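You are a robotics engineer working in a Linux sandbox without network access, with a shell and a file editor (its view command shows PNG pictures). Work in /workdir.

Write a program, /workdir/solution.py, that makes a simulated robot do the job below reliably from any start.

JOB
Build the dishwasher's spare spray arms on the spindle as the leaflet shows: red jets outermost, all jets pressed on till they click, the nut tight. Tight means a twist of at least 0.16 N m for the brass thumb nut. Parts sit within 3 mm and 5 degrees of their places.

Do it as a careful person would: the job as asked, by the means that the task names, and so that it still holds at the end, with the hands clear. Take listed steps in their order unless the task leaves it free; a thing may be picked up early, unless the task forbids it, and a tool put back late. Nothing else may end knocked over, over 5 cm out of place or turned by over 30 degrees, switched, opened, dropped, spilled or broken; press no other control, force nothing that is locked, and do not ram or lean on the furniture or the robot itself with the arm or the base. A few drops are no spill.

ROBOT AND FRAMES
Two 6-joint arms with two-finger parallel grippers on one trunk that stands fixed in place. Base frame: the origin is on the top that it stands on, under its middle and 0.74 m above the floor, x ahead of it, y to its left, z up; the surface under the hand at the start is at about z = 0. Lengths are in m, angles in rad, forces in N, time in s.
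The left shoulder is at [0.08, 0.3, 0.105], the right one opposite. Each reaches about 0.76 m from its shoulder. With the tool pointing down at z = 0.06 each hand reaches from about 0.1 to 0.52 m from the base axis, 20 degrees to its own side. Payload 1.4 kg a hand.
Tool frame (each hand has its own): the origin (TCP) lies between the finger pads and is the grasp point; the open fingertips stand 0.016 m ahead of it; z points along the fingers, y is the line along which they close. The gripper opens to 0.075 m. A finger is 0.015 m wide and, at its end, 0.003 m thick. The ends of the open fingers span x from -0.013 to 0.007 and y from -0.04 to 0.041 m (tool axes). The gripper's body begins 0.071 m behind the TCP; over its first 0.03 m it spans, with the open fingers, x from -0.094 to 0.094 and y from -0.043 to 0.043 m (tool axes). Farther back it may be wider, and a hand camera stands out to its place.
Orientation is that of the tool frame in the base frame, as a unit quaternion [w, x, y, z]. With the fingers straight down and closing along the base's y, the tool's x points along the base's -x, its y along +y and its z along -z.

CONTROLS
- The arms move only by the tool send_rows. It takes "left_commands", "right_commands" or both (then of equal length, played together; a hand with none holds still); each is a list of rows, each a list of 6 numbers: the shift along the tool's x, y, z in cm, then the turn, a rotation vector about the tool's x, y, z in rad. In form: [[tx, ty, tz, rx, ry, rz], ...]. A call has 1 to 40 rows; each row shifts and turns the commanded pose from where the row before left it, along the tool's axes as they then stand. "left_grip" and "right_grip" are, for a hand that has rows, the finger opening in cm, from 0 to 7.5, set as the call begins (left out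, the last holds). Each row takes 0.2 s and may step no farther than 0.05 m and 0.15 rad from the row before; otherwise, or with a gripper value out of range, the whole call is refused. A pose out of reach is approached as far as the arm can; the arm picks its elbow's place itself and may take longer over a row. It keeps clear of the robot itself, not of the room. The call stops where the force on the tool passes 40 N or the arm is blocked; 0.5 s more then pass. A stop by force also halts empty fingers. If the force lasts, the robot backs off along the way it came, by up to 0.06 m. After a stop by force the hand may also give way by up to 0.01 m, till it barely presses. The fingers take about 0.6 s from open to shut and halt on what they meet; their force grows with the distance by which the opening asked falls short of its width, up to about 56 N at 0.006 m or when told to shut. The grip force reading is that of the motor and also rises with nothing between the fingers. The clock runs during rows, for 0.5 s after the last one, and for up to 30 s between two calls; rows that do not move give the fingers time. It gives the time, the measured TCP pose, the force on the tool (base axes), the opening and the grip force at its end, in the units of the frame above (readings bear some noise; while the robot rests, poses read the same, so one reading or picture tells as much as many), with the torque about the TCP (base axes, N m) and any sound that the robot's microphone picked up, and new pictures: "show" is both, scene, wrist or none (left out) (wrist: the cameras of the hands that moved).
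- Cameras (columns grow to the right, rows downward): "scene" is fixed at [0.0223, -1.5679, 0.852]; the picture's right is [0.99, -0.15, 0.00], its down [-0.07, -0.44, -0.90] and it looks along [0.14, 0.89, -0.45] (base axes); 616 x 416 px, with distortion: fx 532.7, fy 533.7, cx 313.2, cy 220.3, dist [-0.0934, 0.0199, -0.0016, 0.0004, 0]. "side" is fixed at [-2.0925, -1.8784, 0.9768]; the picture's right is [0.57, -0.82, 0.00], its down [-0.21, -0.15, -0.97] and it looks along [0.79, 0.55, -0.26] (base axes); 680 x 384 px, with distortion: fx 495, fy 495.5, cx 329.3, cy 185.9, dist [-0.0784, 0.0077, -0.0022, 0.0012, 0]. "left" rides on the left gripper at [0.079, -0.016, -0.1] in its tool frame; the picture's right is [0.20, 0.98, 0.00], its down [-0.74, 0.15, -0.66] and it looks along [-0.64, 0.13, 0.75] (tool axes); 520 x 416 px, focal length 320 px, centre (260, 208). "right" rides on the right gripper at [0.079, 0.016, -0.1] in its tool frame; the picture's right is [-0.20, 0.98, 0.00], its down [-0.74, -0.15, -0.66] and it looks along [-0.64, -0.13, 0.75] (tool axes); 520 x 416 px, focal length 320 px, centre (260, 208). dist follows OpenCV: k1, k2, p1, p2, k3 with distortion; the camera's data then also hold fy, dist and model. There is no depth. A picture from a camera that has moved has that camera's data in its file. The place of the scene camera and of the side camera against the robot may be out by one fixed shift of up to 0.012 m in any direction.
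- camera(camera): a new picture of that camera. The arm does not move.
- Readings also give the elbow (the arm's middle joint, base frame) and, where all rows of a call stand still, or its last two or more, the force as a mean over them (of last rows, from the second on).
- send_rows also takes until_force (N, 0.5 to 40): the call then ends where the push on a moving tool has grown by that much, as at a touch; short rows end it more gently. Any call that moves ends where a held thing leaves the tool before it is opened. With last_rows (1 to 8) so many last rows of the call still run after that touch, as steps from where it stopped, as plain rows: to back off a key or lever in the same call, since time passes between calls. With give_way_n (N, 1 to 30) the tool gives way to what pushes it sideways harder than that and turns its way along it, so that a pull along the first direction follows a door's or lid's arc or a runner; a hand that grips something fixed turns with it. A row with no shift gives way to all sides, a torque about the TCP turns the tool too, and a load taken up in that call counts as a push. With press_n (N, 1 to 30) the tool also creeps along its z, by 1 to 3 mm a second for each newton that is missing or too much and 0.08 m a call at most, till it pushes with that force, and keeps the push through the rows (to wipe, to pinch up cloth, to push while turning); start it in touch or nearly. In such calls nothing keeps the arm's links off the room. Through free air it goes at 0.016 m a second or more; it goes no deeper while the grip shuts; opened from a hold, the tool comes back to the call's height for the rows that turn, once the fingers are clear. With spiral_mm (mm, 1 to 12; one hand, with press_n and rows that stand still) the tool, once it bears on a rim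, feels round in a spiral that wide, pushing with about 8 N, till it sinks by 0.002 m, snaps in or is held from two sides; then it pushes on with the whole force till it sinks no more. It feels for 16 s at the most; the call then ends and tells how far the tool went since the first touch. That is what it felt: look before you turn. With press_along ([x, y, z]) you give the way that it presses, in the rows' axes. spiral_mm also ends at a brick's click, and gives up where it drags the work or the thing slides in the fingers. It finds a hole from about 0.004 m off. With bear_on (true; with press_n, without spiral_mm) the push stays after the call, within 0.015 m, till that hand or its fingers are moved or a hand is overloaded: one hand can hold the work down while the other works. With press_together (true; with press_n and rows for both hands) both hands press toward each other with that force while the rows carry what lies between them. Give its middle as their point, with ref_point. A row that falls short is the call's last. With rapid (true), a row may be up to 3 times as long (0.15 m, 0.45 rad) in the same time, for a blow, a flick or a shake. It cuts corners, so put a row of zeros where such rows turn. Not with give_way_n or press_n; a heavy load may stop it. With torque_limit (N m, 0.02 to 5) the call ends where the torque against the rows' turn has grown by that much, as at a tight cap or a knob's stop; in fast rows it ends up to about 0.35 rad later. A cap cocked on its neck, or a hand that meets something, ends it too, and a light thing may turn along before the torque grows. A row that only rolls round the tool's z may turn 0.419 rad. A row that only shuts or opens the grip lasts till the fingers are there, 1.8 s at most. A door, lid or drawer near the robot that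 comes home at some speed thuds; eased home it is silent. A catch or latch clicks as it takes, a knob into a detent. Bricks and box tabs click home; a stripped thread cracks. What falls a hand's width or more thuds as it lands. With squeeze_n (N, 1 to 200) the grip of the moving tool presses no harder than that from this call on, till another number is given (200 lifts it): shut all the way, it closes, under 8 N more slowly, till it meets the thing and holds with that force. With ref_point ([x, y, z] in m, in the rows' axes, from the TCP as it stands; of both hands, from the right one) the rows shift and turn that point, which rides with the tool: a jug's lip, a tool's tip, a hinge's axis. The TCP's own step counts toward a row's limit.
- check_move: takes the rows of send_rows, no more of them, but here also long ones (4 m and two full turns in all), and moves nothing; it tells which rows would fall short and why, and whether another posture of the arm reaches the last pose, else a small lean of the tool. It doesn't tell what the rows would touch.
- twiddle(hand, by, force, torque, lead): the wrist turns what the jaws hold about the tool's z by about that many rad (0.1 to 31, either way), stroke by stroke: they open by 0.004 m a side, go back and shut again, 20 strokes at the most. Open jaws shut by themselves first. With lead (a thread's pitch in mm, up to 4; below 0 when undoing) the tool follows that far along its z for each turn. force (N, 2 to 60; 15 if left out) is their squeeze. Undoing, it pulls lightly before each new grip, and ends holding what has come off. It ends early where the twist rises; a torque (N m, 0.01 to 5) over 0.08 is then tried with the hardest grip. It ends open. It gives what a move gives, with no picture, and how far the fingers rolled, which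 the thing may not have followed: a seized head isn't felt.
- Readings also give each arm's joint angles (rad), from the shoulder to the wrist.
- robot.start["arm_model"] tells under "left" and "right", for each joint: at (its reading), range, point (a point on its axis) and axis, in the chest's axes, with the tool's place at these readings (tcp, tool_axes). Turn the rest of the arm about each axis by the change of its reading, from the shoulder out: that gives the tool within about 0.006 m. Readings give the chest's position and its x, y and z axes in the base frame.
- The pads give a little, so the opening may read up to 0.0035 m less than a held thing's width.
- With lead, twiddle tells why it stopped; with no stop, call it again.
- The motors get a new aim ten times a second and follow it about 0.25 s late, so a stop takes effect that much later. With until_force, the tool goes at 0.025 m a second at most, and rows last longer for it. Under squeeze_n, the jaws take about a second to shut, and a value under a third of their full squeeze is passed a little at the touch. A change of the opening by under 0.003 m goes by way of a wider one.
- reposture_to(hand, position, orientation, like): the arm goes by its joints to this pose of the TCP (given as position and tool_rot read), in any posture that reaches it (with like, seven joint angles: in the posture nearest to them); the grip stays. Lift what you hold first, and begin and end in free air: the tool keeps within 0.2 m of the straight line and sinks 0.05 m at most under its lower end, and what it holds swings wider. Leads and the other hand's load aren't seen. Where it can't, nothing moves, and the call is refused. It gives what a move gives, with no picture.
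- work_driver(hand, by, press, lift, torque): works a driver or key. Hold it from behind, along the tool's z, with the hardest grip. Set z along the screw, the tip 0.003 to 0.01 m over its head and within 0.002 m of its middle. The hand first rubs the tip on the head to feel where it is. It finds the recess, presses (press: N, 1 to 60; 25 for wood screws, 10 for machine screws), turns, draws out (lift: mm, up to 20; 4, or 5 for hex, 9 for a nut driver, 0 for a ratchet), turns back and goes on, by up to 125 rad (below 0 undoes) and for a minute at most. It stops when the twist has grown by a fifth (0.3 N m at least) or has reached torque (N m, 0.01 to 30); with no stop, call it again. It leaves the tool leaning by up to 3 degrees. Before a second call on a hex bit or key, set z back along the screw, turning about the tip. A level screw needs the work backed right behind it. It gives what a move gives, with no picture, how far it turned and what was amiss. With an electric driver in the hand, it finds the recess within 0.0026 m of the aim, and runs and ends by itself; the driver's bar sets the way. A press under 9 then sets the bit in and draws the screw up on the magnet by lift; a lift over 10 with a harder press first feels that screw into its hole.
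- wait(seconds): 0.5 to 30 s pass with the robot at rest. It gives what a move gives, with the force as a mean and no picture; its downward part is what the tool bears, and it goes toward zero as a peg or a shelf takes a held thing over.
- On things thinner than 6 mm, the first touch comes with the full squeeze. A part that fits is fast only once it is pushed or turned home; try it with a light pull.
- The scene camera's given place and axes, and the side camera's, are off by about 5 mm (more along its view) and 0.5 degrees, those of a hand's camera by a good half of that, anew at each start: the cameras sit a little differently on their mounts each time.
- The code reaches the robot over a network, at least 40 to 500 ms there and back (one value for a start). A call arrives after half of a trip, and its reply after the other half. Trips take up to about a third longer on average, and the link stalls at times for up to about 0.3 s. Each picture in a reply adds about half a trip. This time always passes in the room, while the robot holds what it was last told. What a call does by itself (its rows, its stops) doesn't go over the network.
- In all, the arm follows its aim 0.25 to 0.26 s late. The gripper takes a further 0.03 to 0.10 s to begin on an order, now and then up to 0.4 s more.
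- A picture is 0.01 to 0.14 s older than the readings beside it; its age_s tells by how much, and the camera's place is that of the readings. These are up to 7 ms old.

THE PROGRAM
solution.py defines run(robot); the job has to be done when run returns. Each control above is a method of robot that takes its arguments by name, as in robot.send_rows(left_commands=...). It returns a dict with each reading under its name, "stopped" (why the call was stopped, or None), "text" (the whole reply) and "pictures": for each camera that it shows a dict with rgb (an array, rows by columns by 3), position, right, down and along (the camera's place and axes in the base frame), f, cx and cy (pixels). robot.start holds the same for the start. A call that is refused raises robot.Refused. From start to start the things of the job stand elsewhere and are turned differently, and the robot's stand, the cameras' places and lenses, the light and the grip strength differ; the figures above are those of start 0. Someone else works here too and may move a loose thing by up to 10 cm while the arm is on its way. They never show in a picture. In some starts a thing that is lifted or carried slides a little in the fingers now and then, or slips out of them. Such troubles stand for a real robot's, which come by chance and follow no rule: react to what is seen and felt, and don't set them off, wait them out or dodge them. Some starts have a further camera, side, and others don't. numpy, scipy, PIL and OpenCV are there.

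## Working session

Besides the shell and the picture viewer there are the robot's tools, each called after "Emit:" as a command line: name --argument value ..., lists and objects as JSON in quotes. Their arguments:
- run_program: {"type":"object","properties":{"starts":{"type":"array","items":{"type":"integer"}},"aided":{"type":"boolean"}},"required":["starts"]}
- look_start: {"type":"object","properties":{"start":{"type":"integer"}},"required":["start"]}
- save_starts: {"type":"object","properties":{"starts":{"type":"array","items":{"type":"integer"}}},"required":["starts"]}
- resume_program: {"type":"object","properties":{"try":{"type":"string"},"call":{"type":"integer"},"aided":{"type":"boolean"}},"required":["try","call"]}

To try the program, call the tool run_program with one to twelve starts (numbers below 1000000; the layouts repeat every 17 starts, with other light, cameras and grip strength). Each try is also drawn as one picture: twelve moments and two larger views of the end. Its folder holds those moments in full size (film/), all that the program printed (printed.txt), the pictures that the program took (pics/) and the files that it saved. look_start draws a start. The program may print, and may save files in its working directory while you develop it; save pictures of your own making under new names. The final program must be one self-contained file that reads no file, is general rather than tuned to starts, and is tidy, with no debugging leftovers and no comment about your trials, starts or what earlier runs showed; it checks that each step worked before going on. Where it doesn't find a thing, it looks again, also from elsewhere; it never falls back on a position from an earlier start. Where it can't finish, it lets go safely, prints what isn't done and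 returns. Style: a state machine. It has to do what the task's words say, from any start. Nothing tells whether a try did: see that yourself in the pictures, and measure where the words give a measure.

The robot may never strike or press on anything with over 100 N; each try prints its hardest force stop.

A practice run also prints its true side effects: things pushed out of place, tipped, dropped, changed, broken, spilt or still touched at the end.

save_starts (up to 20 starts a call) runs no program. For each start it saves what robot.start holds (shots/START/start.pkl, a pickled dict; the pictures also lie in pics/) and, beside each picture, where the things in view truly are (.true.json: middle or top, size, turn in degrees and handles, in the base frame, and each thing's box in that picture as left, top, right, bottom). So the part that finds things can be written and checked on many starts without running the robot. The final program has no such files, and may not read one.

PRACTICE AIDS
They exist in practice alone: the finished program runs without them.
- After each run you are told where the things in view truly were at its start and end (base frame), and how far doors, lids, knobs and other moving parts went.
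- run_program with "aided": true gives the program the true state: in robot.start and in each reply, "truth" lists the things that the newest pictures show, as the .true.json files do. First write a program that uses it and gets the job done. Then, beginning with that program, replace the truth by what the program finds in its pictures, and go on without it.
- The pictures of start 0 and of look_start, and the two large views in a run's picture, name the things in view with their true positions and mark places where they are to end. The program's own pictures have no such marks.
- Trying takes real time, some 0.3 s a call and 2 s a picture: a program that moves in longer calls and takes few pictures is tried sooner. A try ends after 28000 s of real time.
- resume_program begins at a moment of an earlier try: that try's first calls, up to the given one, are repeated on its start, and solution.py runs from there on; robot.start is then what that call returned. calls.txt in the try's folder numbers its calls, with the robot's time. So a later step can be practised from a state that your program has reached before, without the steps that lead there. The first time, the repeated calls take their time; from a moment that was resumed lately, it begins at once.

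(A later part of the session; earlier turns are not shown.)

```bash
cd /workdir; ls; wc -l src/*; cat mk.sh
```

```text
__pycache__
dev
mk.sh
pics
runs
shots
solution.py
src
start0
  122 src/a_base.py
  275 src/b_hand.py
   50 src/c_parts.py
  261 src/d_vision.py
  340 src/e_bench.py
  389 src/f_plan.py
  535 src/g_job.py
 1972 total
#!/bin/sh
# ./mk.sh final | dev [resume.pkl]
cd /workdir
if [ "$1" = final ]; then cat src/*.py > solution.py; else cat src/*.py dev/rec.py > solution.py; [ -n "$2" ] && sed -i "s|^RESUME=None|RESUME='/workdir/$2'|" solution.py; fi
python3 -m py_compile solution.py && wc -l solution.py
```

```bash
cd /workdir; cat src/a_base.py src/b_hand.py
```

```text
"""Builds the dishwasher's spray arm set on its spindle.

The hands first survey the bench with their cameras. That gives a map of the parts and,
from the same pictures, the errors of the arms' readings. A state machine (class Job) then
takes the parts in the leaflet's order: it plans a grasp, looks again, picks, fits, and
checks the fit. Lengths are in m and angles in rad, in the base frame unless noted.
"""
from collections import Counter
from copy import copy
from dataclasses import dataclass, field, replace
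from itertools import combinations, permutations, product

import cv2
import numpy as np
from scipy.spatial.transform import Rotation

cv2.setNumThreads(1)


# ---------------------------------------------------------------------------- geometry

UP = np.array([0.0, 0.0, 1.0])


def wrap(angle, period=2 * np.pi):
    return (angle + period / 2) % period - period / 2


def unit(vectors):
    return vectors / np.maximum(np.linalg.norm(vectors, axis=-1, keepdims=True), 1e-12)


def level(angle):
    """Horizontal unit vectors at these angles from the base's x."""
    angle = np.asarray(angle, float)
    return np.stack([np.cos(angle), np.sin(angle), np.zeros_like(angle)], -1)


def rotation(vector):
    return Rotation.from_rotvec(vector).as_matrix()


def rotation_vector(matrix):
    return Rotation.from_matrix(matrix).as_rotvec()


def tool_axes(heading, tilt):
    """Fingers down and tilted toward `heading`, closing along a level line across it."""
    heading, tilt = np.broadcast_arrays(heading, tilt)
    across = level(heading + np.pi / 2)
    along = np.sin(tilt)[..., None] * level(heading) - np.cos(tilt)[..., None] * UP
    return np.stack([np.cross(across, along), across, along], -1)


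def heading_of(axes):
    return np.arctan2(-axes[..., 0, 1], axes[..., 1, 1])


def polyline(corners, spacing):
    """Points along straight lines through the corners, without the first corner."""
    corners = np.asarray(corners, float)
    pieces = []
    for a, b in zip(corners[:-1], corners[1:]):
        count = max(1, int(np.ceil(np.linalg.norm((b - a) / spacing))))
        pieces.append(np.linspace(a, b, count + 1)[1:])
    return np.concatenate(pieces)


class Chain:
    """Kinematics of one arm as its readings give them, for many postures at once."""

    def __init__(self, model, chest):
        self.used = [i for i, (low, high) in enumerate(model["range"]) if high > low]
        self.home = np.array(model["at"])[self.used]
        self.low, self.high = np.array(model["range"])[self.used].T
        self.points = np.array(model["point"])[self.used] + chest
        self.axes = unit(np.array(model["axis"], float)[self.used])
        self.crosses = np.cross(np.eye(3), self.axes[:, None])
        self.tcp = np.array(model["tcp"]) + chest
        self.tool = Rotation.from_matrix(np.array(model["tool_axes"]).T).as_matrix()
        self.shoulder = self.points[0]

    def forward(self, joints, jacobian=False):
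        turn, shift = np.eye(3), np.zeros(3)
        axes, points = [], []
        for i, (point, cross) in enumerate(zip(self.points, self.crosses)):
            angle = (joints[..., i] - self.home[i])[..., None, None]
            pivot = turn @ point + shift
            turn = turn @ (np.eye(3) + np.sin(angle) * cross + (1 - np.cos(angle)) * (cross @ cross))
            shift = pivot - turn @ point
            axes.append(turn @ self.axes[i])
            points.append(turn @ point + shift)
        position = turn @ self.tcp + shift
        if not jacobian:
            return position, turn @ self.tool
        axes, points = np.stack(axes, -2), np.stack(points, -2)
        columns = np.concatenate([np.cross(axes, position[..., None, :] - points), axes], -1)
        return position, turn @ self.tool, columns.swapaxes(-1, -2)

    def inverse(self, position, axes, seed=None):
        """Joint angles for these poses, and whether each pose was reached."""
        if seed is None:
            away = position - self.shoulder
            azimuth = np.arctan2(away[..., 1], away[..., 0])
            seed = np.broadcast_to(self.home, azimuth.shape + (6,)).copy()
            seed[..., 0] += np.sign(self.axes[0, 2]) * azimuth
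            seed[..., 5] += np.sign(self.axes[5, 2]) * wrap(heading_of(axes) - azimuth)
        joints = np.broadcast_to(seed, position.shape[:-1] + (6,)).copy()
        weight = np.array([1, 1, 1, 0.3, 0.3, 0.3])
        for _ in range(25):
            now, now_axes, columns = self.forward(joints, True)
            twist = 0.5 * np.cross(now_axes, axes, axis=-2).sum(-1)
            miss = np.concatenate([position - now, twist], -1) * weight
            size = np.linalg.norm(miss, axis=-1)
            if size.max() < 1e-5:
                break
            columns = columns * weight[:, None]
            rows = columns.swapaxes(-1, -2)
            step = (rows @ np.linalg.solve(columns @ rows + 1e-5 * np.eye(6), miss[..., None]))[..., 0]
            joints += step * 0.4 / np.maximum(np.abs(step).max(-1, keepdims=True), 0.4)
            joints = np.clip(joints, self.low - 0.2, self.high + 0.2)
        return joints, size < 3e-4


# ---------------------------------------------------------------------------- the hands

FRICTION = np.array([9, 24, 18, 14, 10, 10]) * 1e-3    # how far a joint trails its command
SHAKE = FRICTION * [1, 1, -1, 1, 1, 1]                 # frees all joints, hardly moves the TCP
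PLAY = np.array([3.1, 0.5, 0.2, 0.4, 1.2, 1.6]) * 1e-3  # of the gears, to each side
FLEX = np.array([0, 26, 5, 48, 130, 0]) * 1e-3         # bending for each metre of the hand's lever
HAND_MIDDLE = np.array([-0.044, 0.0, -0.1])
OPEN = 0.075

# What a hand's calibration holds, with the spread expected of it: offsets of the joint
# readings, shift and turn of the camera on its mount, shift and turn of the arm's base.
ERROR_SPREAD = np.r_[np.radians([0.3, 0.8, 0.8, 3, 1.3, 2.5]), [0.004] * 3, np.radians([0.35] * 3),
                     [0.02, 0.005, 0.008], np.radians([0.5, 1, 0.3])]


# A finger's outline in the tool frame: x, z and thickness. It flares out toward -x.
FINGER = np.array([(7, -55, 24), (7, -15, 7), (5, 16, 3), (-4, 16, 3), (-33, -15, 7),
                   (-50, -33, 15), (-100, -50, 22), (-100, -62, 24)]) * 1e-3
FINGERTIPS = np.array([[0.004, -0.0399, 0.0165], [0.004, 0.0399, 0.0165]])    # as pictured, when open


def gripper_pieces(opening):
    """Corners of the two fingers and of the palm, in the tool frame."""
    x, z, thickness = FINGER.T
    fingers = [np.vstack([np.c_[x, side * (opening / 2 + 0 * x), z], np.c_[x, side * (opening / 2 + thickness), z]])
               for side in (-1, 1)]
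    return fingers + [np.array(list(product((-0.1, 0.0), (-0.06, 0.06), (-0.062, -0.08))))]


class Halted(Exception):
    """A move did not run to its end."""


@dataclass(eq=False)
class Shot:
    """A wrist picture, with the state of the arm that took it."""
    hand: "Hand"
    rgb: np.ndarray
    joints: np.ndarray
    opening: float
    focal: float
    centre: np.ndarray
    place: np.ndarray = None
    axes: np.ndarray = None
    tones: np.ndarray = None
    clear: np.ndarray = None

    def locate(self):
        """Works out where the camera was, by the hand's present calibration."""
        self.place, self.axes = self.hand.camera(self.joints)
        return self

    def prepare(self):
        """Makes the log picture, in which contrast is the same in light and shade, and masks the gripper."""
        self.locate()
        self.tones = np.log(cv2.GaussianBlur(self.rgb.astype(np.float32), (0, 0), 0.6) + 10)
        self.clear = np.ones(self.rgb.shape[:2], np.float32)
        position, axes = self.hand.pose(self.joints)
        for piece in gripper_pieces(self.opening):
            self.hide(piece @ axes.T + position)
        return self

    def forget(self):
        self.tones = self.clear = None

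    def hide(self, points):
        """Masks the convex thing that has these corners."""
        points = points[(points - self.place) @ self.axes[:, 2] > 0.02]
        if len(points) > 2:
            cv2.fillConvexPoly(self.clear, cv2.convexHull(self.project(points).round().astype(np.int32)), 0)

    def project(self, points):
        local = (points - self.place) @ self.axes
        return local[..., :2] / np.maximum(local[..., 2:], 1e-3) * self.focal + self.centre

    def ray(self, pixels):
        flat = (pixels - self.centre) / self.focal
        return np.concatenate([flat, np.ones_like(flat[..., :1])], -1) @ self.axes.T

    def at_height(self, pixels, z):
        ray = self.ray(pixels)
        return self.place + ray * (z - self.place[2]) / np.minimum(ray[..., 2:], -1e-3)

    def shift_onto(self, pixel, point, loose=(0.0, 0.0, 0.0)):
        """The least shift that brings a point onto a pixel's ray; `loose` is a way that it goes more easily."""
        ray, weights = self.ray(pixel), np.linalg.inv(np.eye(3) + np.outer(loose, loose))
        return self.place + ray * (ray @ weights @ (point - self.place)) / (ray @ weights @ ray) - point

    def scale(self, point):
        """Pixels to the metre at this point."""
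        return self.focal / np.maximum((point - self.place) @ self.axes[:, 2], 1e-3)

    def steepness(self, point):
        """Sine of the angle at which the camera looks down on this point."""
        return unit(self.place - point)[..., 2]

    def sees(self, pixels):
        return sample(self.clear, pixels) > 0.99

    def shows(self, points):
        """Which points are in plain view: unmasked, near, and seen from well above."""
        return self.sees(self.project(points)) & (self.steepness(points) > 0.58) & \
            (np.linalg.norm(points - self.place, axis=-1) < 0.42) & ((points - self.place) @ self.axes[:, 2] > 0.05)


def sample(picture, pixels):
    """The picture's values at these pixels; zero outside it."""
    grid = np.float32(pixels).reshape(-1, pixels.shape[-2] if pixels.ndim > 1 else 1, 2)
    values = cv2.remap(picture, np.clip(grid, -9, 9999), None, cv2.INTER_LINEAR)
    return values.reshape(pixels.shape[:-1] + picture.shape[2:])


class Hand:
    """One arm with its gripper and camera. Poses here are true ones, not read ones."""

    def __init__(self, robot, side):
        start = robot.start
        self.robot, self.side = robot, side
        self.chain = Chain(start["arm_model"][side], np.array(start["chest position"]))
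        self.error = np.zeros(len(ERROR_SPREAD))
        self.sag = np.zeros(6)
        self.heard = []
        self.read(start)
        self.resync()
        picture = start["pictures"][side]
        position, axes = self.command
        self.mount = axes.T @ (picture["position"] - position), axes.T @ self.picture_axes(picture)

    @staticmethod
    def picture_axes(picture):
        columns = np.array([picture["right"], picture["down"], picture["along"]]).T
        return Rotation.from_matrix(columns).as_matrix()

    def read(self, reply):
        key = self.side + "_"
        w, x, y, z = reply[key + "tool_rot"]
        self.reading = np.array(reply[key + "position"]), Rotation.from_quat([x, y, z, w]).as_matrix()
        seed = np.array(reply[key + "joint angles"])[self.chain.used]
        self.joints = self.chain.inverse(*self.reading, seed)[0]
        self.opening = reply[key + "width"]
        self.twist = reply[key + "wrist_torque"][2]
        if reply.get("heard"):
            self.heard.append(str(reply["heard"]))

    def resync(self):
        """After a stop the robot takes the measured pose for the commanded one."""
        self.command = self.reading
        self.ordered = self.aim = self.joints

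    def anchor(self):
        """Rows are relative; this one absolute move makes the commanded pose exactly known."""
        position, axes = self.command
        x, y, z, w = Rotation.from_matrix(axes).as_quat().tolist()
        self.read(self.robot.reposture_to(hand=self.side, position=position.tolist(), orientation=[w, x, y, z]))

    def pose(self, joints, error=None):
        error = self.error if error is None else error
        position, axes = self.chain.forward(joints + error[:6])
        turn, base = rotation(error[15:18]), self.chain.shoulder
        return (position - base) @ turn.T + base + error[12:15], turn @ axes

    def camera(self, joints, error=None):
        error = self.error if error is None else error
        position, axes = self.pose(joints, error)
        place, turn = self.camera_in_tool(error)
        return position + axes @ place, axes @ turn

    def camera_in_tool(self, error=None):
        error = self.error if error is None else error
        return self.mount[0] + error[6:9], self.mount[1] @ rotation(error[9:12])

    def bending(self, joints):
        """How far the hand's weight turns the links away from their readings."""
        _, axes, columns = self.chain.forward(joints, True)
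        lever = columns[..., 2, :] + np.cross(columns[..., 3:, :], (axes @ HAND_MIDDLE)[..., None], axis=-2)[..., 2, :]
        return -FLEX * lever

    def links(self, joints):
        """Where the links stand: bent, and behind the motors by the gears' play."""
        return joints + self.bending(joints) - PLAY * np.tanh((self.ordered - joints) / 0.005)

    def now(self):
        return self.pose(self.links(self.joints))

    def planned(self, joints):
        return self.pose(joints + self.bending(joints))

    def solve(self, position, axes, seed=None):
        """Joint readings for true poses, and how far each is from a joint's limit."""
        turn, base = rotation(self.error[15:18]), self.chain.shoulder
        joints, reached = self.chain.inverse((position - self.error[12:15] - base) @ turn + base,
                                             turn.T @ axes, seed)
        joints = joints - self.error[:6]
        joints = joints - self.bending(joints)
        room = np.minimum(joints - self.chain.low, self.chain.high - joints).min(-1)
        return joints, np.where(reached, room, -1.0)

    def rows(self, orders):
        """Rows for send_rows that lead through these joint angles, and the angles of each."""
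        path = np.vstack([self.ordered, np.clip(orders, self.chain.low + 0.004, self.chain.high - 0.004)])
        positions, axes = self.chain.forward(path)
        turns = rotation_vector(axes[:-1].swapaxes(1, 2) @ axes[1:])
        counts = np.maximum(np.linalg.norm(np.diff(positions, axis=0), axis=1) / 0.042,
                            np.linalg.norm(turns, axis=1) / 0.135)
        path = np.concatenate([np.linspace(a, b, int(n) + 2)[1:] for a, b, n in zip(path, path[1:], counts)])
        positions, axes = self.chain.forward(path)
        before = np.concatenate([[self.command[1]], axes[:-1]])
        shifts = np.einsum("ni,nij->nj", np.diff(np.vstack([self.command[0], positions]), axis=0), before)
        return np.hstack([100 * shifts, rotation_vector(before.swapaxes(1, 2) @ axes)]), path

    def send(self, orders, opening=None, **options):
        rows, path = self.rows(orders)
        if opening is not None:
            options[self.side + "_grip"] = float(100 * np.clip(opening, 0, OPEN))
        for first in range(0, len(rows), 40):
            last = min(first + 40, len(rows))
            options[self.side + "_commands"] = rows[first:last].tolist()
            reply = self.robot.send_rows(**options)
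            self.read(reply)
            self.ordered = path[last - 1]
            self.command = self.chain.forward(self.ordered)
            if reply["stopped"] or "commanded pose is now" in reply["text"] or any("reach" in k for k in reply):
                self.resync()
                raise Halted(reply["stopped"] or "a pose was out of reach")

    def follow(self, path, rest=0, **options):
        """Goes through joint waypoints, with the command ahead by each joint's friction."""
        steps = np.diff(np.vstack([self.aim, path]), axis=0)
        orders = path + self.sag + 0.8 * FRICTION * np.tanh(steps / 0.004)
        self.aim = path[-1]
        self.send(np.vstack([orders] + [orders[-1]] * rest), **options)

    def line(self, position, axes, spacing):
        """Joint waypoints of the straight way from where the hand is aimed to this pose."""
        start, start_axes = self.planned(self.aim)
        turn = rotation_vector(axes @ start_axes.T)
        count = int(max(np.linalg.norm(position - start) / spacing, np.linalg.norm(turn) / 0.1)) + 1
        shares = np.linspace(0, 1, count + 1)[1:, None]
        path, room = self.solve(start + shares * (position - start), rotation(shares * turn) @ start_axes, self.aim)
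        if room.min() < -0.02:
            raise Halted("a pose is out of reach")
        return path

    def glide(self, path, calming=0, opening=None):
        """Goes through joint waypoints with a slight shake, so that friction holds no joint back."""
        strength = np.r_[np.full(len(path), 1.3), np.linspace(1.6, 0.6, calming), 0, 0]
        path = np.vstack([path] + [path[-1]] * (calming + 2))
        self.aim = path[-1]
        self.send(path + self.sag + (strength * (-1) ** np.arange(len(path)))[:, None] * SHAKE, opening)

    def settle(self, position, axes, sideways=0.001, upright=0.0015, tries=3, spacing=0.005):
        """Goes straight to a pose and works off what is left of the error. Gives that rest."""
        for _ in range(tries):
            self.glide(self.line(position, axes, spacing), calming=12)
            miss = self.now()[0] - position
            behind = self.aim + self.bending(self.joints) - self.links(self.joints)
            self.sag = np.clip(self.sag + 0.7 * behind, -0.02, 0.02)
            if np.linalg.norm(miss[:2]) < sideways and abs(miss[2]) < upright:
                break
        return miss

    def grip(self, opening):
        self.send(np.tile(self.ordered, (6 if opening == 0 else 4, 1)), opening=opening, squeeze_n=200)

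    def hears(self, sound):
        return any(sound in text for text in self.heard)

    def shot(self):
        picture = self.robot.camera(camera=self.side)["pictures"][self.side]
        axes = self.picture_axes(picture) @ self.mount[1].T
        joints = self.chain.inverse(picture["position"] - axes @ self.mount[0], axes, self.joints)[0]
        centre = np.array([picture["cx"], picture["cy"]]) - 0.5
        return Shot(self, np.asarray(picture["rgb"]), self.links(joints), self.opening, picture["f"], centre).locate()
```

```bash
cd /workdir; cat src/c_parts.py src/d_vision.py
```

```text
# ---------------------------------------------------------------------------- the kit

@dataclass(frozen=True)
class Kind:
    """A kind of part: a round body with a hole, and for the two arms a bar with nipples."""
    name: str
    radius: float
    height: float
    hole: float
    count: int = 1
    seat: float = 0.0            # height of its foot once it is built in
    grip: float = 0.003          # how far above its foot the fingers end
    half_length: float = 0.0
    half_width: float = 0.0
    nipples: tuple = ()
    nipple_radius: float = 0.0
    shades: tuple = (0, 256)     # how bright a grey part's top may look

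    @property
    def is_arm(self):
        return self.half_length > 0

    @property
    def is_jet(self):
        return self.count > 1


MAT = 0.003
NIPPLE = 0.008                   # how far a nipple stands up from its bar
SPINDLE = Kind("spindle", 0.045, 0.006, 0.0175, shades=(25, 125))
SPINDLE_SECTIONS = ((0.045, 0.003, 0.009), (0.0175, 0.009, 0.029), (0.0067, 0.029, 0.099), (0.004, 0.099, 0.111))
SPINDLE_TIP = 0.111
RING = Kind("slide ring", 0.0171, 0.009, 0.007, seat=0.029, grip=0.0015, shades=(120, 256))
WIDE = Kind("wide wash arm", 0.0219, 0.026, 0.007, seat=0.038, grip=0.008, half_length=0.149, half_width=0.012,
            nipples=(-0.131, -0.093, -0.055, 0.055, 0.093, 0.131), nipple_radius=0.004, shades=(60, 200))
BLUE = Kind("blue wash jet", 0.009, 0.015, 0.002, count=4, grip=0.0045)
RED = Kind("red drive jet", 0.009, 0.015, 0.002, count=2, grip=0.0045)
BUSH = Kind("spacer bush", 0.0127, 0.016, 0.008, seat=0.064, shades=(10, 105))
THIN = Kind("thin rinse arm", 0.0158, 0.020, 0.007, seat=0.080, grip=0.004, half_length=0.13, half_width=0.0075,
            nipples=(-0.112, -0.061, 0.061, 0.112), nipple_radius=0.0026, shades=(60, 200))
YELLOW = Kind("yellow rinse jet", 0.007, 0.015, 0.0016, count=4, grip=0.0045)
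NUT = Kind("brass thumb nut", 0.0157, 0.015, 0.004, seat=0.100, grip=0.005)
PARTS = (RING, WIDE, BLUE, RED, BUSH, THIN, YELLOW, NUT)
WANTED_YAW = {WIDE: np.pi / 2, THIN: 0.0}
JET_PLACES = {BLUE: [(WIDE, d) for d in WIDE.nipples[1:-1]],
              RED: [(WIDE, WIDE.nipples[0]), (WIDE, WIDE.nipples[-1])],
              YELLOW: [(THIN, d) for d in THIN.nipples]}
NUT_PITCH, NUT_CATCHES = 0.00125, 0.1065      # the height of its foot when the thread takes it


# ---------------------------------------------------------------------------- finding things in a picture

def colour_masks(rgb):
    red, green, blue = np.moveaxis(rgb.astype(np.float32) + 4, -1, 0)
    return {BLUE: (blue > 1.25 * green) & (blue > 1.7 * red),
            RED: (red > 1.6 * green) & (red > 1.5 * blue),
            YELLOW: (green > 1.6 * blue) & (red > 0.95 * green) & (red < 1.6 * green)}


def is_mat(rgb):
    red, green, blue = np.moveaxis(rgb.astype(np.float32) + 4, -1, 0)
    return (green > 1.12 * red) & (green * green > 1.25 * red * blue) & (green > 0.95 * blue)


def circle(centre, radius, axis=UP, count=32):
    """Points on a circle, and its tangents there."""
    first = unit(np.cross(axis, [0.0, 1.0, 0.0] if abs(axis[1]) < 0.9 else [1.0, 0.0, 0.0]))
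    angles = np.linspace(0, 2 * np.pi, count, endpoint=False)[:, None]
    outward = np.cos(angles) * first + np.sin(angles) * np.cross(axis, first)
    return centre + radius * outward, np.cross(axis, outward)


def find_dot(shot, point, radius, reach):
    """The darkest dot of this radius within `reach` of a point: its pixel and its contrast."""
    pixel, scale = shot.project(point), shot.scale(point)
    blur = max(0.7, 0.62 * radius * scale * np.sqrt(shot.steepness(point)))
    half = int(reach * scale + 5 * blur + 3)
    if not shot.sees(pixel):
        return pixel, 0.0
    patch = cv2.getRectSubPix(shot.tones.max(2), (2 * half + 1,) * 2, tuple(pixel.tolist()))
    contrast = cv2.GaussianBlur(patch, (0, 0), 1.8 * blur) - cv2.GaussianBlur(patch, (0, 0), blur)
    rows, columns = np.mgrid[-half:half + 1, -half:half + 1]
    peaks = (contrast == cv2.dilate(contrast, None)) & (np.hypot(rows, columns) <= reach * scale + 1)
    if not peaks.any():
        return pixel, 0.0
    row, column = np.unravel_index(np.where(peaks, contrast, -9).argmax(), contrast.shape)
    fine = [0.5 * (a - c) / min(a + c - 2 * b, -1e-9)
            for a, b, c in (contrast[row, column - 1:column + 2], contrast[row - 1:row + 2, column])]
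    return pixel + [column - half, row - half] + fine, float(contrast[row, column])


def find_nipple(shot, arm, top):
    """The pixel of a nipple's top, a dark bore in a bright dome on a dark post; None if it isn't seen."""
    toward = shot.place - top
    rim = arm.nipple_radius * level(np.arctan2(toward[1], toward[0]) + np.array([-0.7, 0, 0.7]))
    probes = np.array([top + 0.1 * rim, top + 0.75 * rim - 0.0007 * UP, top + rim - 0.0045 * UP])
    steps = np.linspace(-0.004, 0.004, 41) * shot.scale(top)
    shifts = np.stack(np.meshgrid(steps, steps), -1).reshape(-1, 2)
    pixels = shot.project(probes)[:, :, None] + shifts
    grey = cv2.GaussianBlur(shot.tones.mean(2), (0, 0), 0.0003 * shot.scale(top))
    bore, dome, post = sample(grey, pixels).mean(1)
    score = np.sqrt(np.maximum(dome - bore, 0) * np.maximum(dome - post, 0)) * shot.sees(pixels[0, 1])
    return shot.project(top) + shifts[score.argmax()] if score.max() > 0.55 else None


def blobs(shot):
    """Patches in a jet's colour and of about its size: kind, middle if it lies on the bench, pixels."""
    height, width = shot.rgb.shape[:2]
    for kind, mask in colour_masks(shot.rgb).items():
        mask = cv2.morphologyEx(mask.astype(np.uint8), cv2.MORPH_CLOSE, np.ones((3, 3)))
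        for outline in cv2.findContours(mask, cv2.RETR_EXTERNAL, cv2.CHAIN_APPROX_NONE)[0]:
            if len(outline) < 20:
                continue
            hull = cv2.convexHull(outline)
            moments, pixels = cv2.moments(hull), outline[:, 0].astype(float)
            if moments["m00"] < 40 or pixels.min() < 1 or (pixels.max(0) > [width - 2, height - 2]).any():
                continue
            middle = shot.at_height(np.array([moments["m10"], moments["m01"]]) / moments["m00"], 0.009)
            rims = [circle(middle + dz * UP, r * kind.radius, count=16)[0]
                    for r, dz in ((1, -0.007), (1, 0.005), (0.5, 0.008))]
            expected = cv2.contourArea(cv2.convexHull(np.float32(shot.project(np.vstack(rims)))))
            if shot.steepness(middle) > 0.4 and 0.6 < moments["m00"] / expected < 1.4 \
                    and cv2.contourArea(outline) > 0.75 * moments["m00"]:
                yield kind, middle, pixels


def find_jets(shot):
    """Upright jets, by their colour and the dark orifice on top."""
    for kind, middle, _ in blobs(shot):
        pixel, contrast = find_dot(shot, middle + 0.008 * UP, kind.hole, 0.004)
        if contrast > 0.04:
            yield kind, pixel, contrast


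def outline(shot, foot, sections, hole=0.0, axis=UP):
    """The visible edges of a stack of cylinders (radius, from, to): points and tangents."""
    across = unit(np.cross(axis, shot.place - foot))
    edges = [circle(foot + sections[-1][2] * axis, hole, axis, 24)] if hole else []
    for radius, low, high in sections:
        count = int(np.clip(radius * 2400, 16, 64))
        edges += [circle(foot + level_ * axis, radius, axis, count) for level_ in (low, high)]
        for side, level_ in product((-1, 1), np.arange(low + 0.002, high - 0.001, 0.003)):
            edges.append(([foot + level_ * axis + side * radius * across], [axis]))
    points, tangents = (np.concatenate(part) for part in zip(*edges))
    toward = points[:, None] - foot + unit(shot.place - points)[:, None] * np.geomspace(0.001, 0.13, 24)[:, None]
    along = toward @ axis
    out = np.linalg.norm(toward - along[..., None] * axis, axis=-1)
    hidden = np.any([(out < radius - 2e-4) & (along > low) & (along < high) for radius, low, high in sections], (0, 2))
    return points[~hidden], tangents[~hidden]


def trace(shot, points, tangents, anchor, reach, depth=0.06):
    """Shifts model edges onto the picture's edges, by up to `reach` across the line of sight and
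    a share `depth` along it. Gives the anchor's new place and the share of the edges found."""
    pixels = shot.project(points)
    visible = shot.sees(pixels)
    if visible.mean() < 0.4:
        return anchor, 0.0
    points, tangents, pixels = points[visible], tangents[visible], pixels[visible]
    normals = unit(shot.project(points + 1e-4 * tangents) - pixels)[:, ::-1] * [1, -1]
    scale = shot.scale(anchor)
    moves = np.array([shot.axes[:, 0] / scale, shot.axes[:, 1] / scale, (anchor - shot.place) * depth / 3])
    gains = np.stack([((shot.project(points + move) - pixels) * normals).sum(1) for move in moves], 1)
    span = int(np.ceil(reach * scale))
    width = int(1.5 * span + 3 * np.abs(gains[:, 2]).max()) + 3
    offsets = np.arange(-width, width + 0.1, 0.5)
    lines = pixels[:, None] + offsets[:, None] * normals[:, None]
    slope = np.linalg.norm(sample(shot.tones, lines + normals[:, None]) - sample(shot.tones, lines - normals[:, None]), axis=2)
    slope *= sample(cv2.erode(shot.clear, None, borderValue=0), lines)
    before, after = np.roll(slope, 1, 1), np.roll(slope, -1, 1)
    strength = ((slope >= before) & (slope > after)) * slope ** 2 / (slope ** 2 + 0.09 ** 2)
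    places = offsets + 0.25 * (before - after) / np.minimum(before + after - 2 * slope, -1e-6)
    votes = cv2.GaussianBlur(strength, (9, 1), 1.6)
    steps = np.arange(-span, span + 1)
    trials = np.stack(np.meshgrid(steps, steps, np.arange(-3, 4)), -1).reshape(-1, 3)
    index = np.rint(2 * (trials @ gains.T + width)).astype(int)
    shift = trials[votes[np.arange(len(points)), index].sum(1).argmax()].astype(float)
    for _ in range(4):
        miss = places - (gains @ shift)[:, None]
        weight = strength * np.exp(-0.5 * (miss / max(0.9, 0.0006 * scale)) ** 2)
        miss, weight = (np.take_along_axis(a, weight.argmax(1)[:, None], 1)[:, 0] for a in (miss, weight))
        shift += np.linalg.solve(gains.T * weight @ gains + 0.05 * np.eye(3), gains.T @ (weight * miss))
    return anchor + shift @ moves, float(weight.mean())


def trace_part(shot, kind, top, reach, axis=UP, depth=0.06):
    """Fits a round part near where the middle of its top is thought to be."""
    if kind is SPINDLE:
        edges = outline(shot, top - 0.009 * UP, SPINDLE_SECTIONS[:2])
    else:
        edges = outline(shot, top, [(kind.radius, -kind.height, 0.0)], kind.hole, axis)
    return trace(shot, *edges, top, reach, depth)


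def top_colour(shot, kind, top):
    pixels = shot.project(circle(top, (kind.radius + kind.hole) / 2)[0])
    colours = sample(shot.rgb, pixels[shot.sees(pixels)]).astype(float)
    middle = np.median(colours, 0)
    return middle, np.percentile(np.abs(colours - middle).max(1), 75) / (middle.mean() + 20)


def circle_kernels(radius):
    """Kernels that sum, round a circle, how well the edges run along it."""
    size = int(radius + 3)
    rows, columns = np.mgrid[-size:size + 1, -size:size + 1].astype(np.float32)
    ring = np.exp(-0.5 * ((np.hypot(rows, columns) - radius) / 0.7) ** 2)
    angle = 2 * np.arctan2(rows, columns)
    return ring * np.cos(angle) / ring.sum(), ring * np.sin(angle) / ring.sum()


def round_candidates(shot, kinds, cell=0.0015, half=0.36, z=0.018):
    """Places where a view from above shows a part's two concentric circles."""
    ticks = np.arange(-half, half, cell)
    grid = np.stack(np.broadcast_arrays(shot.place[0] + ticks, shot.place[1] + ticks[:, None], z), -1)
    pixels = shot.project(grid)
    valid = (shot.sees(pixels) & (shot.steepness(grid) > 0.45)).astype(np.uint8)
    left, top, width, height = cv2.boundingRect(valid)
    if min(width, height) < 30:
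        return
    grid, pixels, valid = (a[top:top + height, left:left + width] for a in (grid, pixels, valid))
    above = sample(shot.tones, pixels)
    dx, dy = cv2.Sobel(above, -1, 1, 0) / 4, cv2.Sobel(above, -1, 0, 1) / 4
    xx, yy, xy = ((a * b) @ np.ones(3, np.float32) for a, b in ((dx, dx), (dy, dy), (dx, dy)))
    gain = cv2.erode(valid, None) / (xx + yy + np.float32(0.12 ** 2))
    field_ = (xx - yy) * gain, 2 * xy * gain

    def roundness(radius):
        return sum(cv2.filter2D(f, -1, k) for f, k in zip(field_, circle_kernels(radius / cell)))

    for kind in kinds:
        top_z = kind.height + MAT
        zoom = (shot.place[2] - z) / (shot.place[2] - top_z)
        score = roundness(kind.radius * zoom)
        if kind is not SPINDLE:
            score = np.sqrt(np.maximum(score, 0) * np.maximum(roundness(kind.hole * zoom), 0))
        rows, columns = np.nonzero((score == cv2.dilate(score, np.ones((15, 15)))) & (score > 0.3))
        for i in np.argsort(-score[rows, columns])[:3]:
            yield kind, shot.at_height(pixels[rows[i], columns[i]], top_z), score[rows[i], columns[i]]


def colour_fits(shot, kind, top, evenness):
    """Whether the top of what lies here has this part's colour."""
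    if shot.sees(shot.project(circle(top, (kind.radius + kind.hole) / 2)[0])).mean() < 0.4:
        return False
    colour, spread = top_colour(shot, kind, top)
    red, green, blue = colour + 4
    if kind is NUT:
        return spread < 1.6 * evenness and 0.95 < red / green < 1.6 and blue < 0.92 * green
    darkest, brightest = kind.shades
    grey = colour.min() + 12 > 0.75 * colour.max()
    return grey and darkest < colour.mean() < brightest and spread < evenness * (2.5 if kind is SPINDLE else 1)


def bar_yaw(shot, kind, top, yaws):
    """Which of these turns about its hub puts an arm's long edges on the picture's, and how well."""
    distances = np.arange(kind.radius + 0.008, kind.half_length, 0.005)
    along, across = level(yaws)[:, None], level(yaws + np.pi / 2)[:, None]
    middle = top - NIPPLE * UP + along * np.r_[-distances, distances][:, None]
    near = np.sign(((shot.place - middle) * across).sum(-1, keepdims=True)) * kind.half_width * across
    strengths, visible = [], True
    for edge in (middle + near, middle - near, middle + near - (kind.height - NIPPLE) * UP):
        pixels = shot.project(edge)
        normals = unit(shot.project(edge + 1e-4 * along) - pixels)[..., ::-1] * [1, -1]
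        spacing = np.maximum(1.0, 0.0007 * shot.scale(edge))[..., None]
        tones = np.stack([sample(shot.tones, pixels + i * spacing * normals) for i in range(-2, 3)])
        slope = np.linalg.norm(tones[2:] - tones[:-2], axis=-1)
        slope = 0.7 * slope.max(0) + 0.3 * slope[1]
        strengths.append(slope ** 2 / (slope ** 2 + 0.15 ** 2))
        visible = visible & shot.sees(pixels + 3 * normals) & shot.sees(pixels - 3 * normals)
    first, second, third = (np.sum(a * visible, 1) / (visible.sum(1) + 5) for a in strengths)
    score = np.sqrt(second * (np.maximum(first, third) + first + third) / 3)
    best = score.argmax()
    offsets = wrap(yaws - yaws[best], np.pi)
    weight = np.maximum(score - 0.85 * score[best], 1e-9) * (np.abs(offsets) < 0.07)
    return yaws[best] + weight @ offsets / weight.sum(), float(score[best])


def find_fingertips(shots):
    """Pixels of the two open fingertips, in what stays the same over one hand's pictures."""
    place, axes = shots[0].hand.mount
    local = (FINGERTIPS - place) @ axes
    tips = []
    for column, row in (local[:, :2] / local[:, 2:] * shots[0].focal + shots[0].centre - [32, 28]).astype(int):
        steady = np.percentile([s.rgb[row:row + 64, column:column + 64].mean(2) for s in shots], 70, axis=0)
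        steady = cv2.resize(np.float32(steady), None, fx=4, fy=4, interpolation=cv2.INTER_CUBIC)
        dark = np.uint8(steady < (np.percentile(steady, 4) + np.percentile(steady[:128], 30)) / 2)
        count, labels, stats, _ = cv2.connectedComponentsWithStats(cv2.morphologyEx(dark, cv2.MORPH_OPEN, np.ones((5, 5))))
        if count < 2:
            return None
        finger = 1 + stats[1:, cv2.CC_STAT_AREA].argmax()
        top = stats[finger, cv2.CC_STAT_TOP]
        rows, columns = np.nonzero(labels[top:top + 12] == finger)
        tips.append([column + (columns.mean() + 0.5) / 4 - 0.5, row + (top + rows.mean() + 0.5) / 4 - 0.5])
    return np.array(tips)


def find_round(shot, kind, top, reach):
    """A round part or an arm's hub near this place: its pixel, the fit's quality and its yaw."""
    if not colour_fits(shot, kind, top, 0.3):
        return None
    fitted, quality = trace_part(shot, kind, top, reach)
    if quality < (0.52 if kind is SPINDLE else 0.57) or not colour_fits(shot, kind, fitted, 0.14):
        return None
    pixel, yaw = shot.project(fitted), 0.0
    if kind.is_arm or kind is RING:
        yaw, bar = bar_yaw(shot, kind if kind.is_arm else THIN, shot.at_height(pixel, top[2]), np.radians(np.arange(180)))
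        if (bar > 0.47) != kind.is_arm:
            return None
    return pixel, quality, yaw
```

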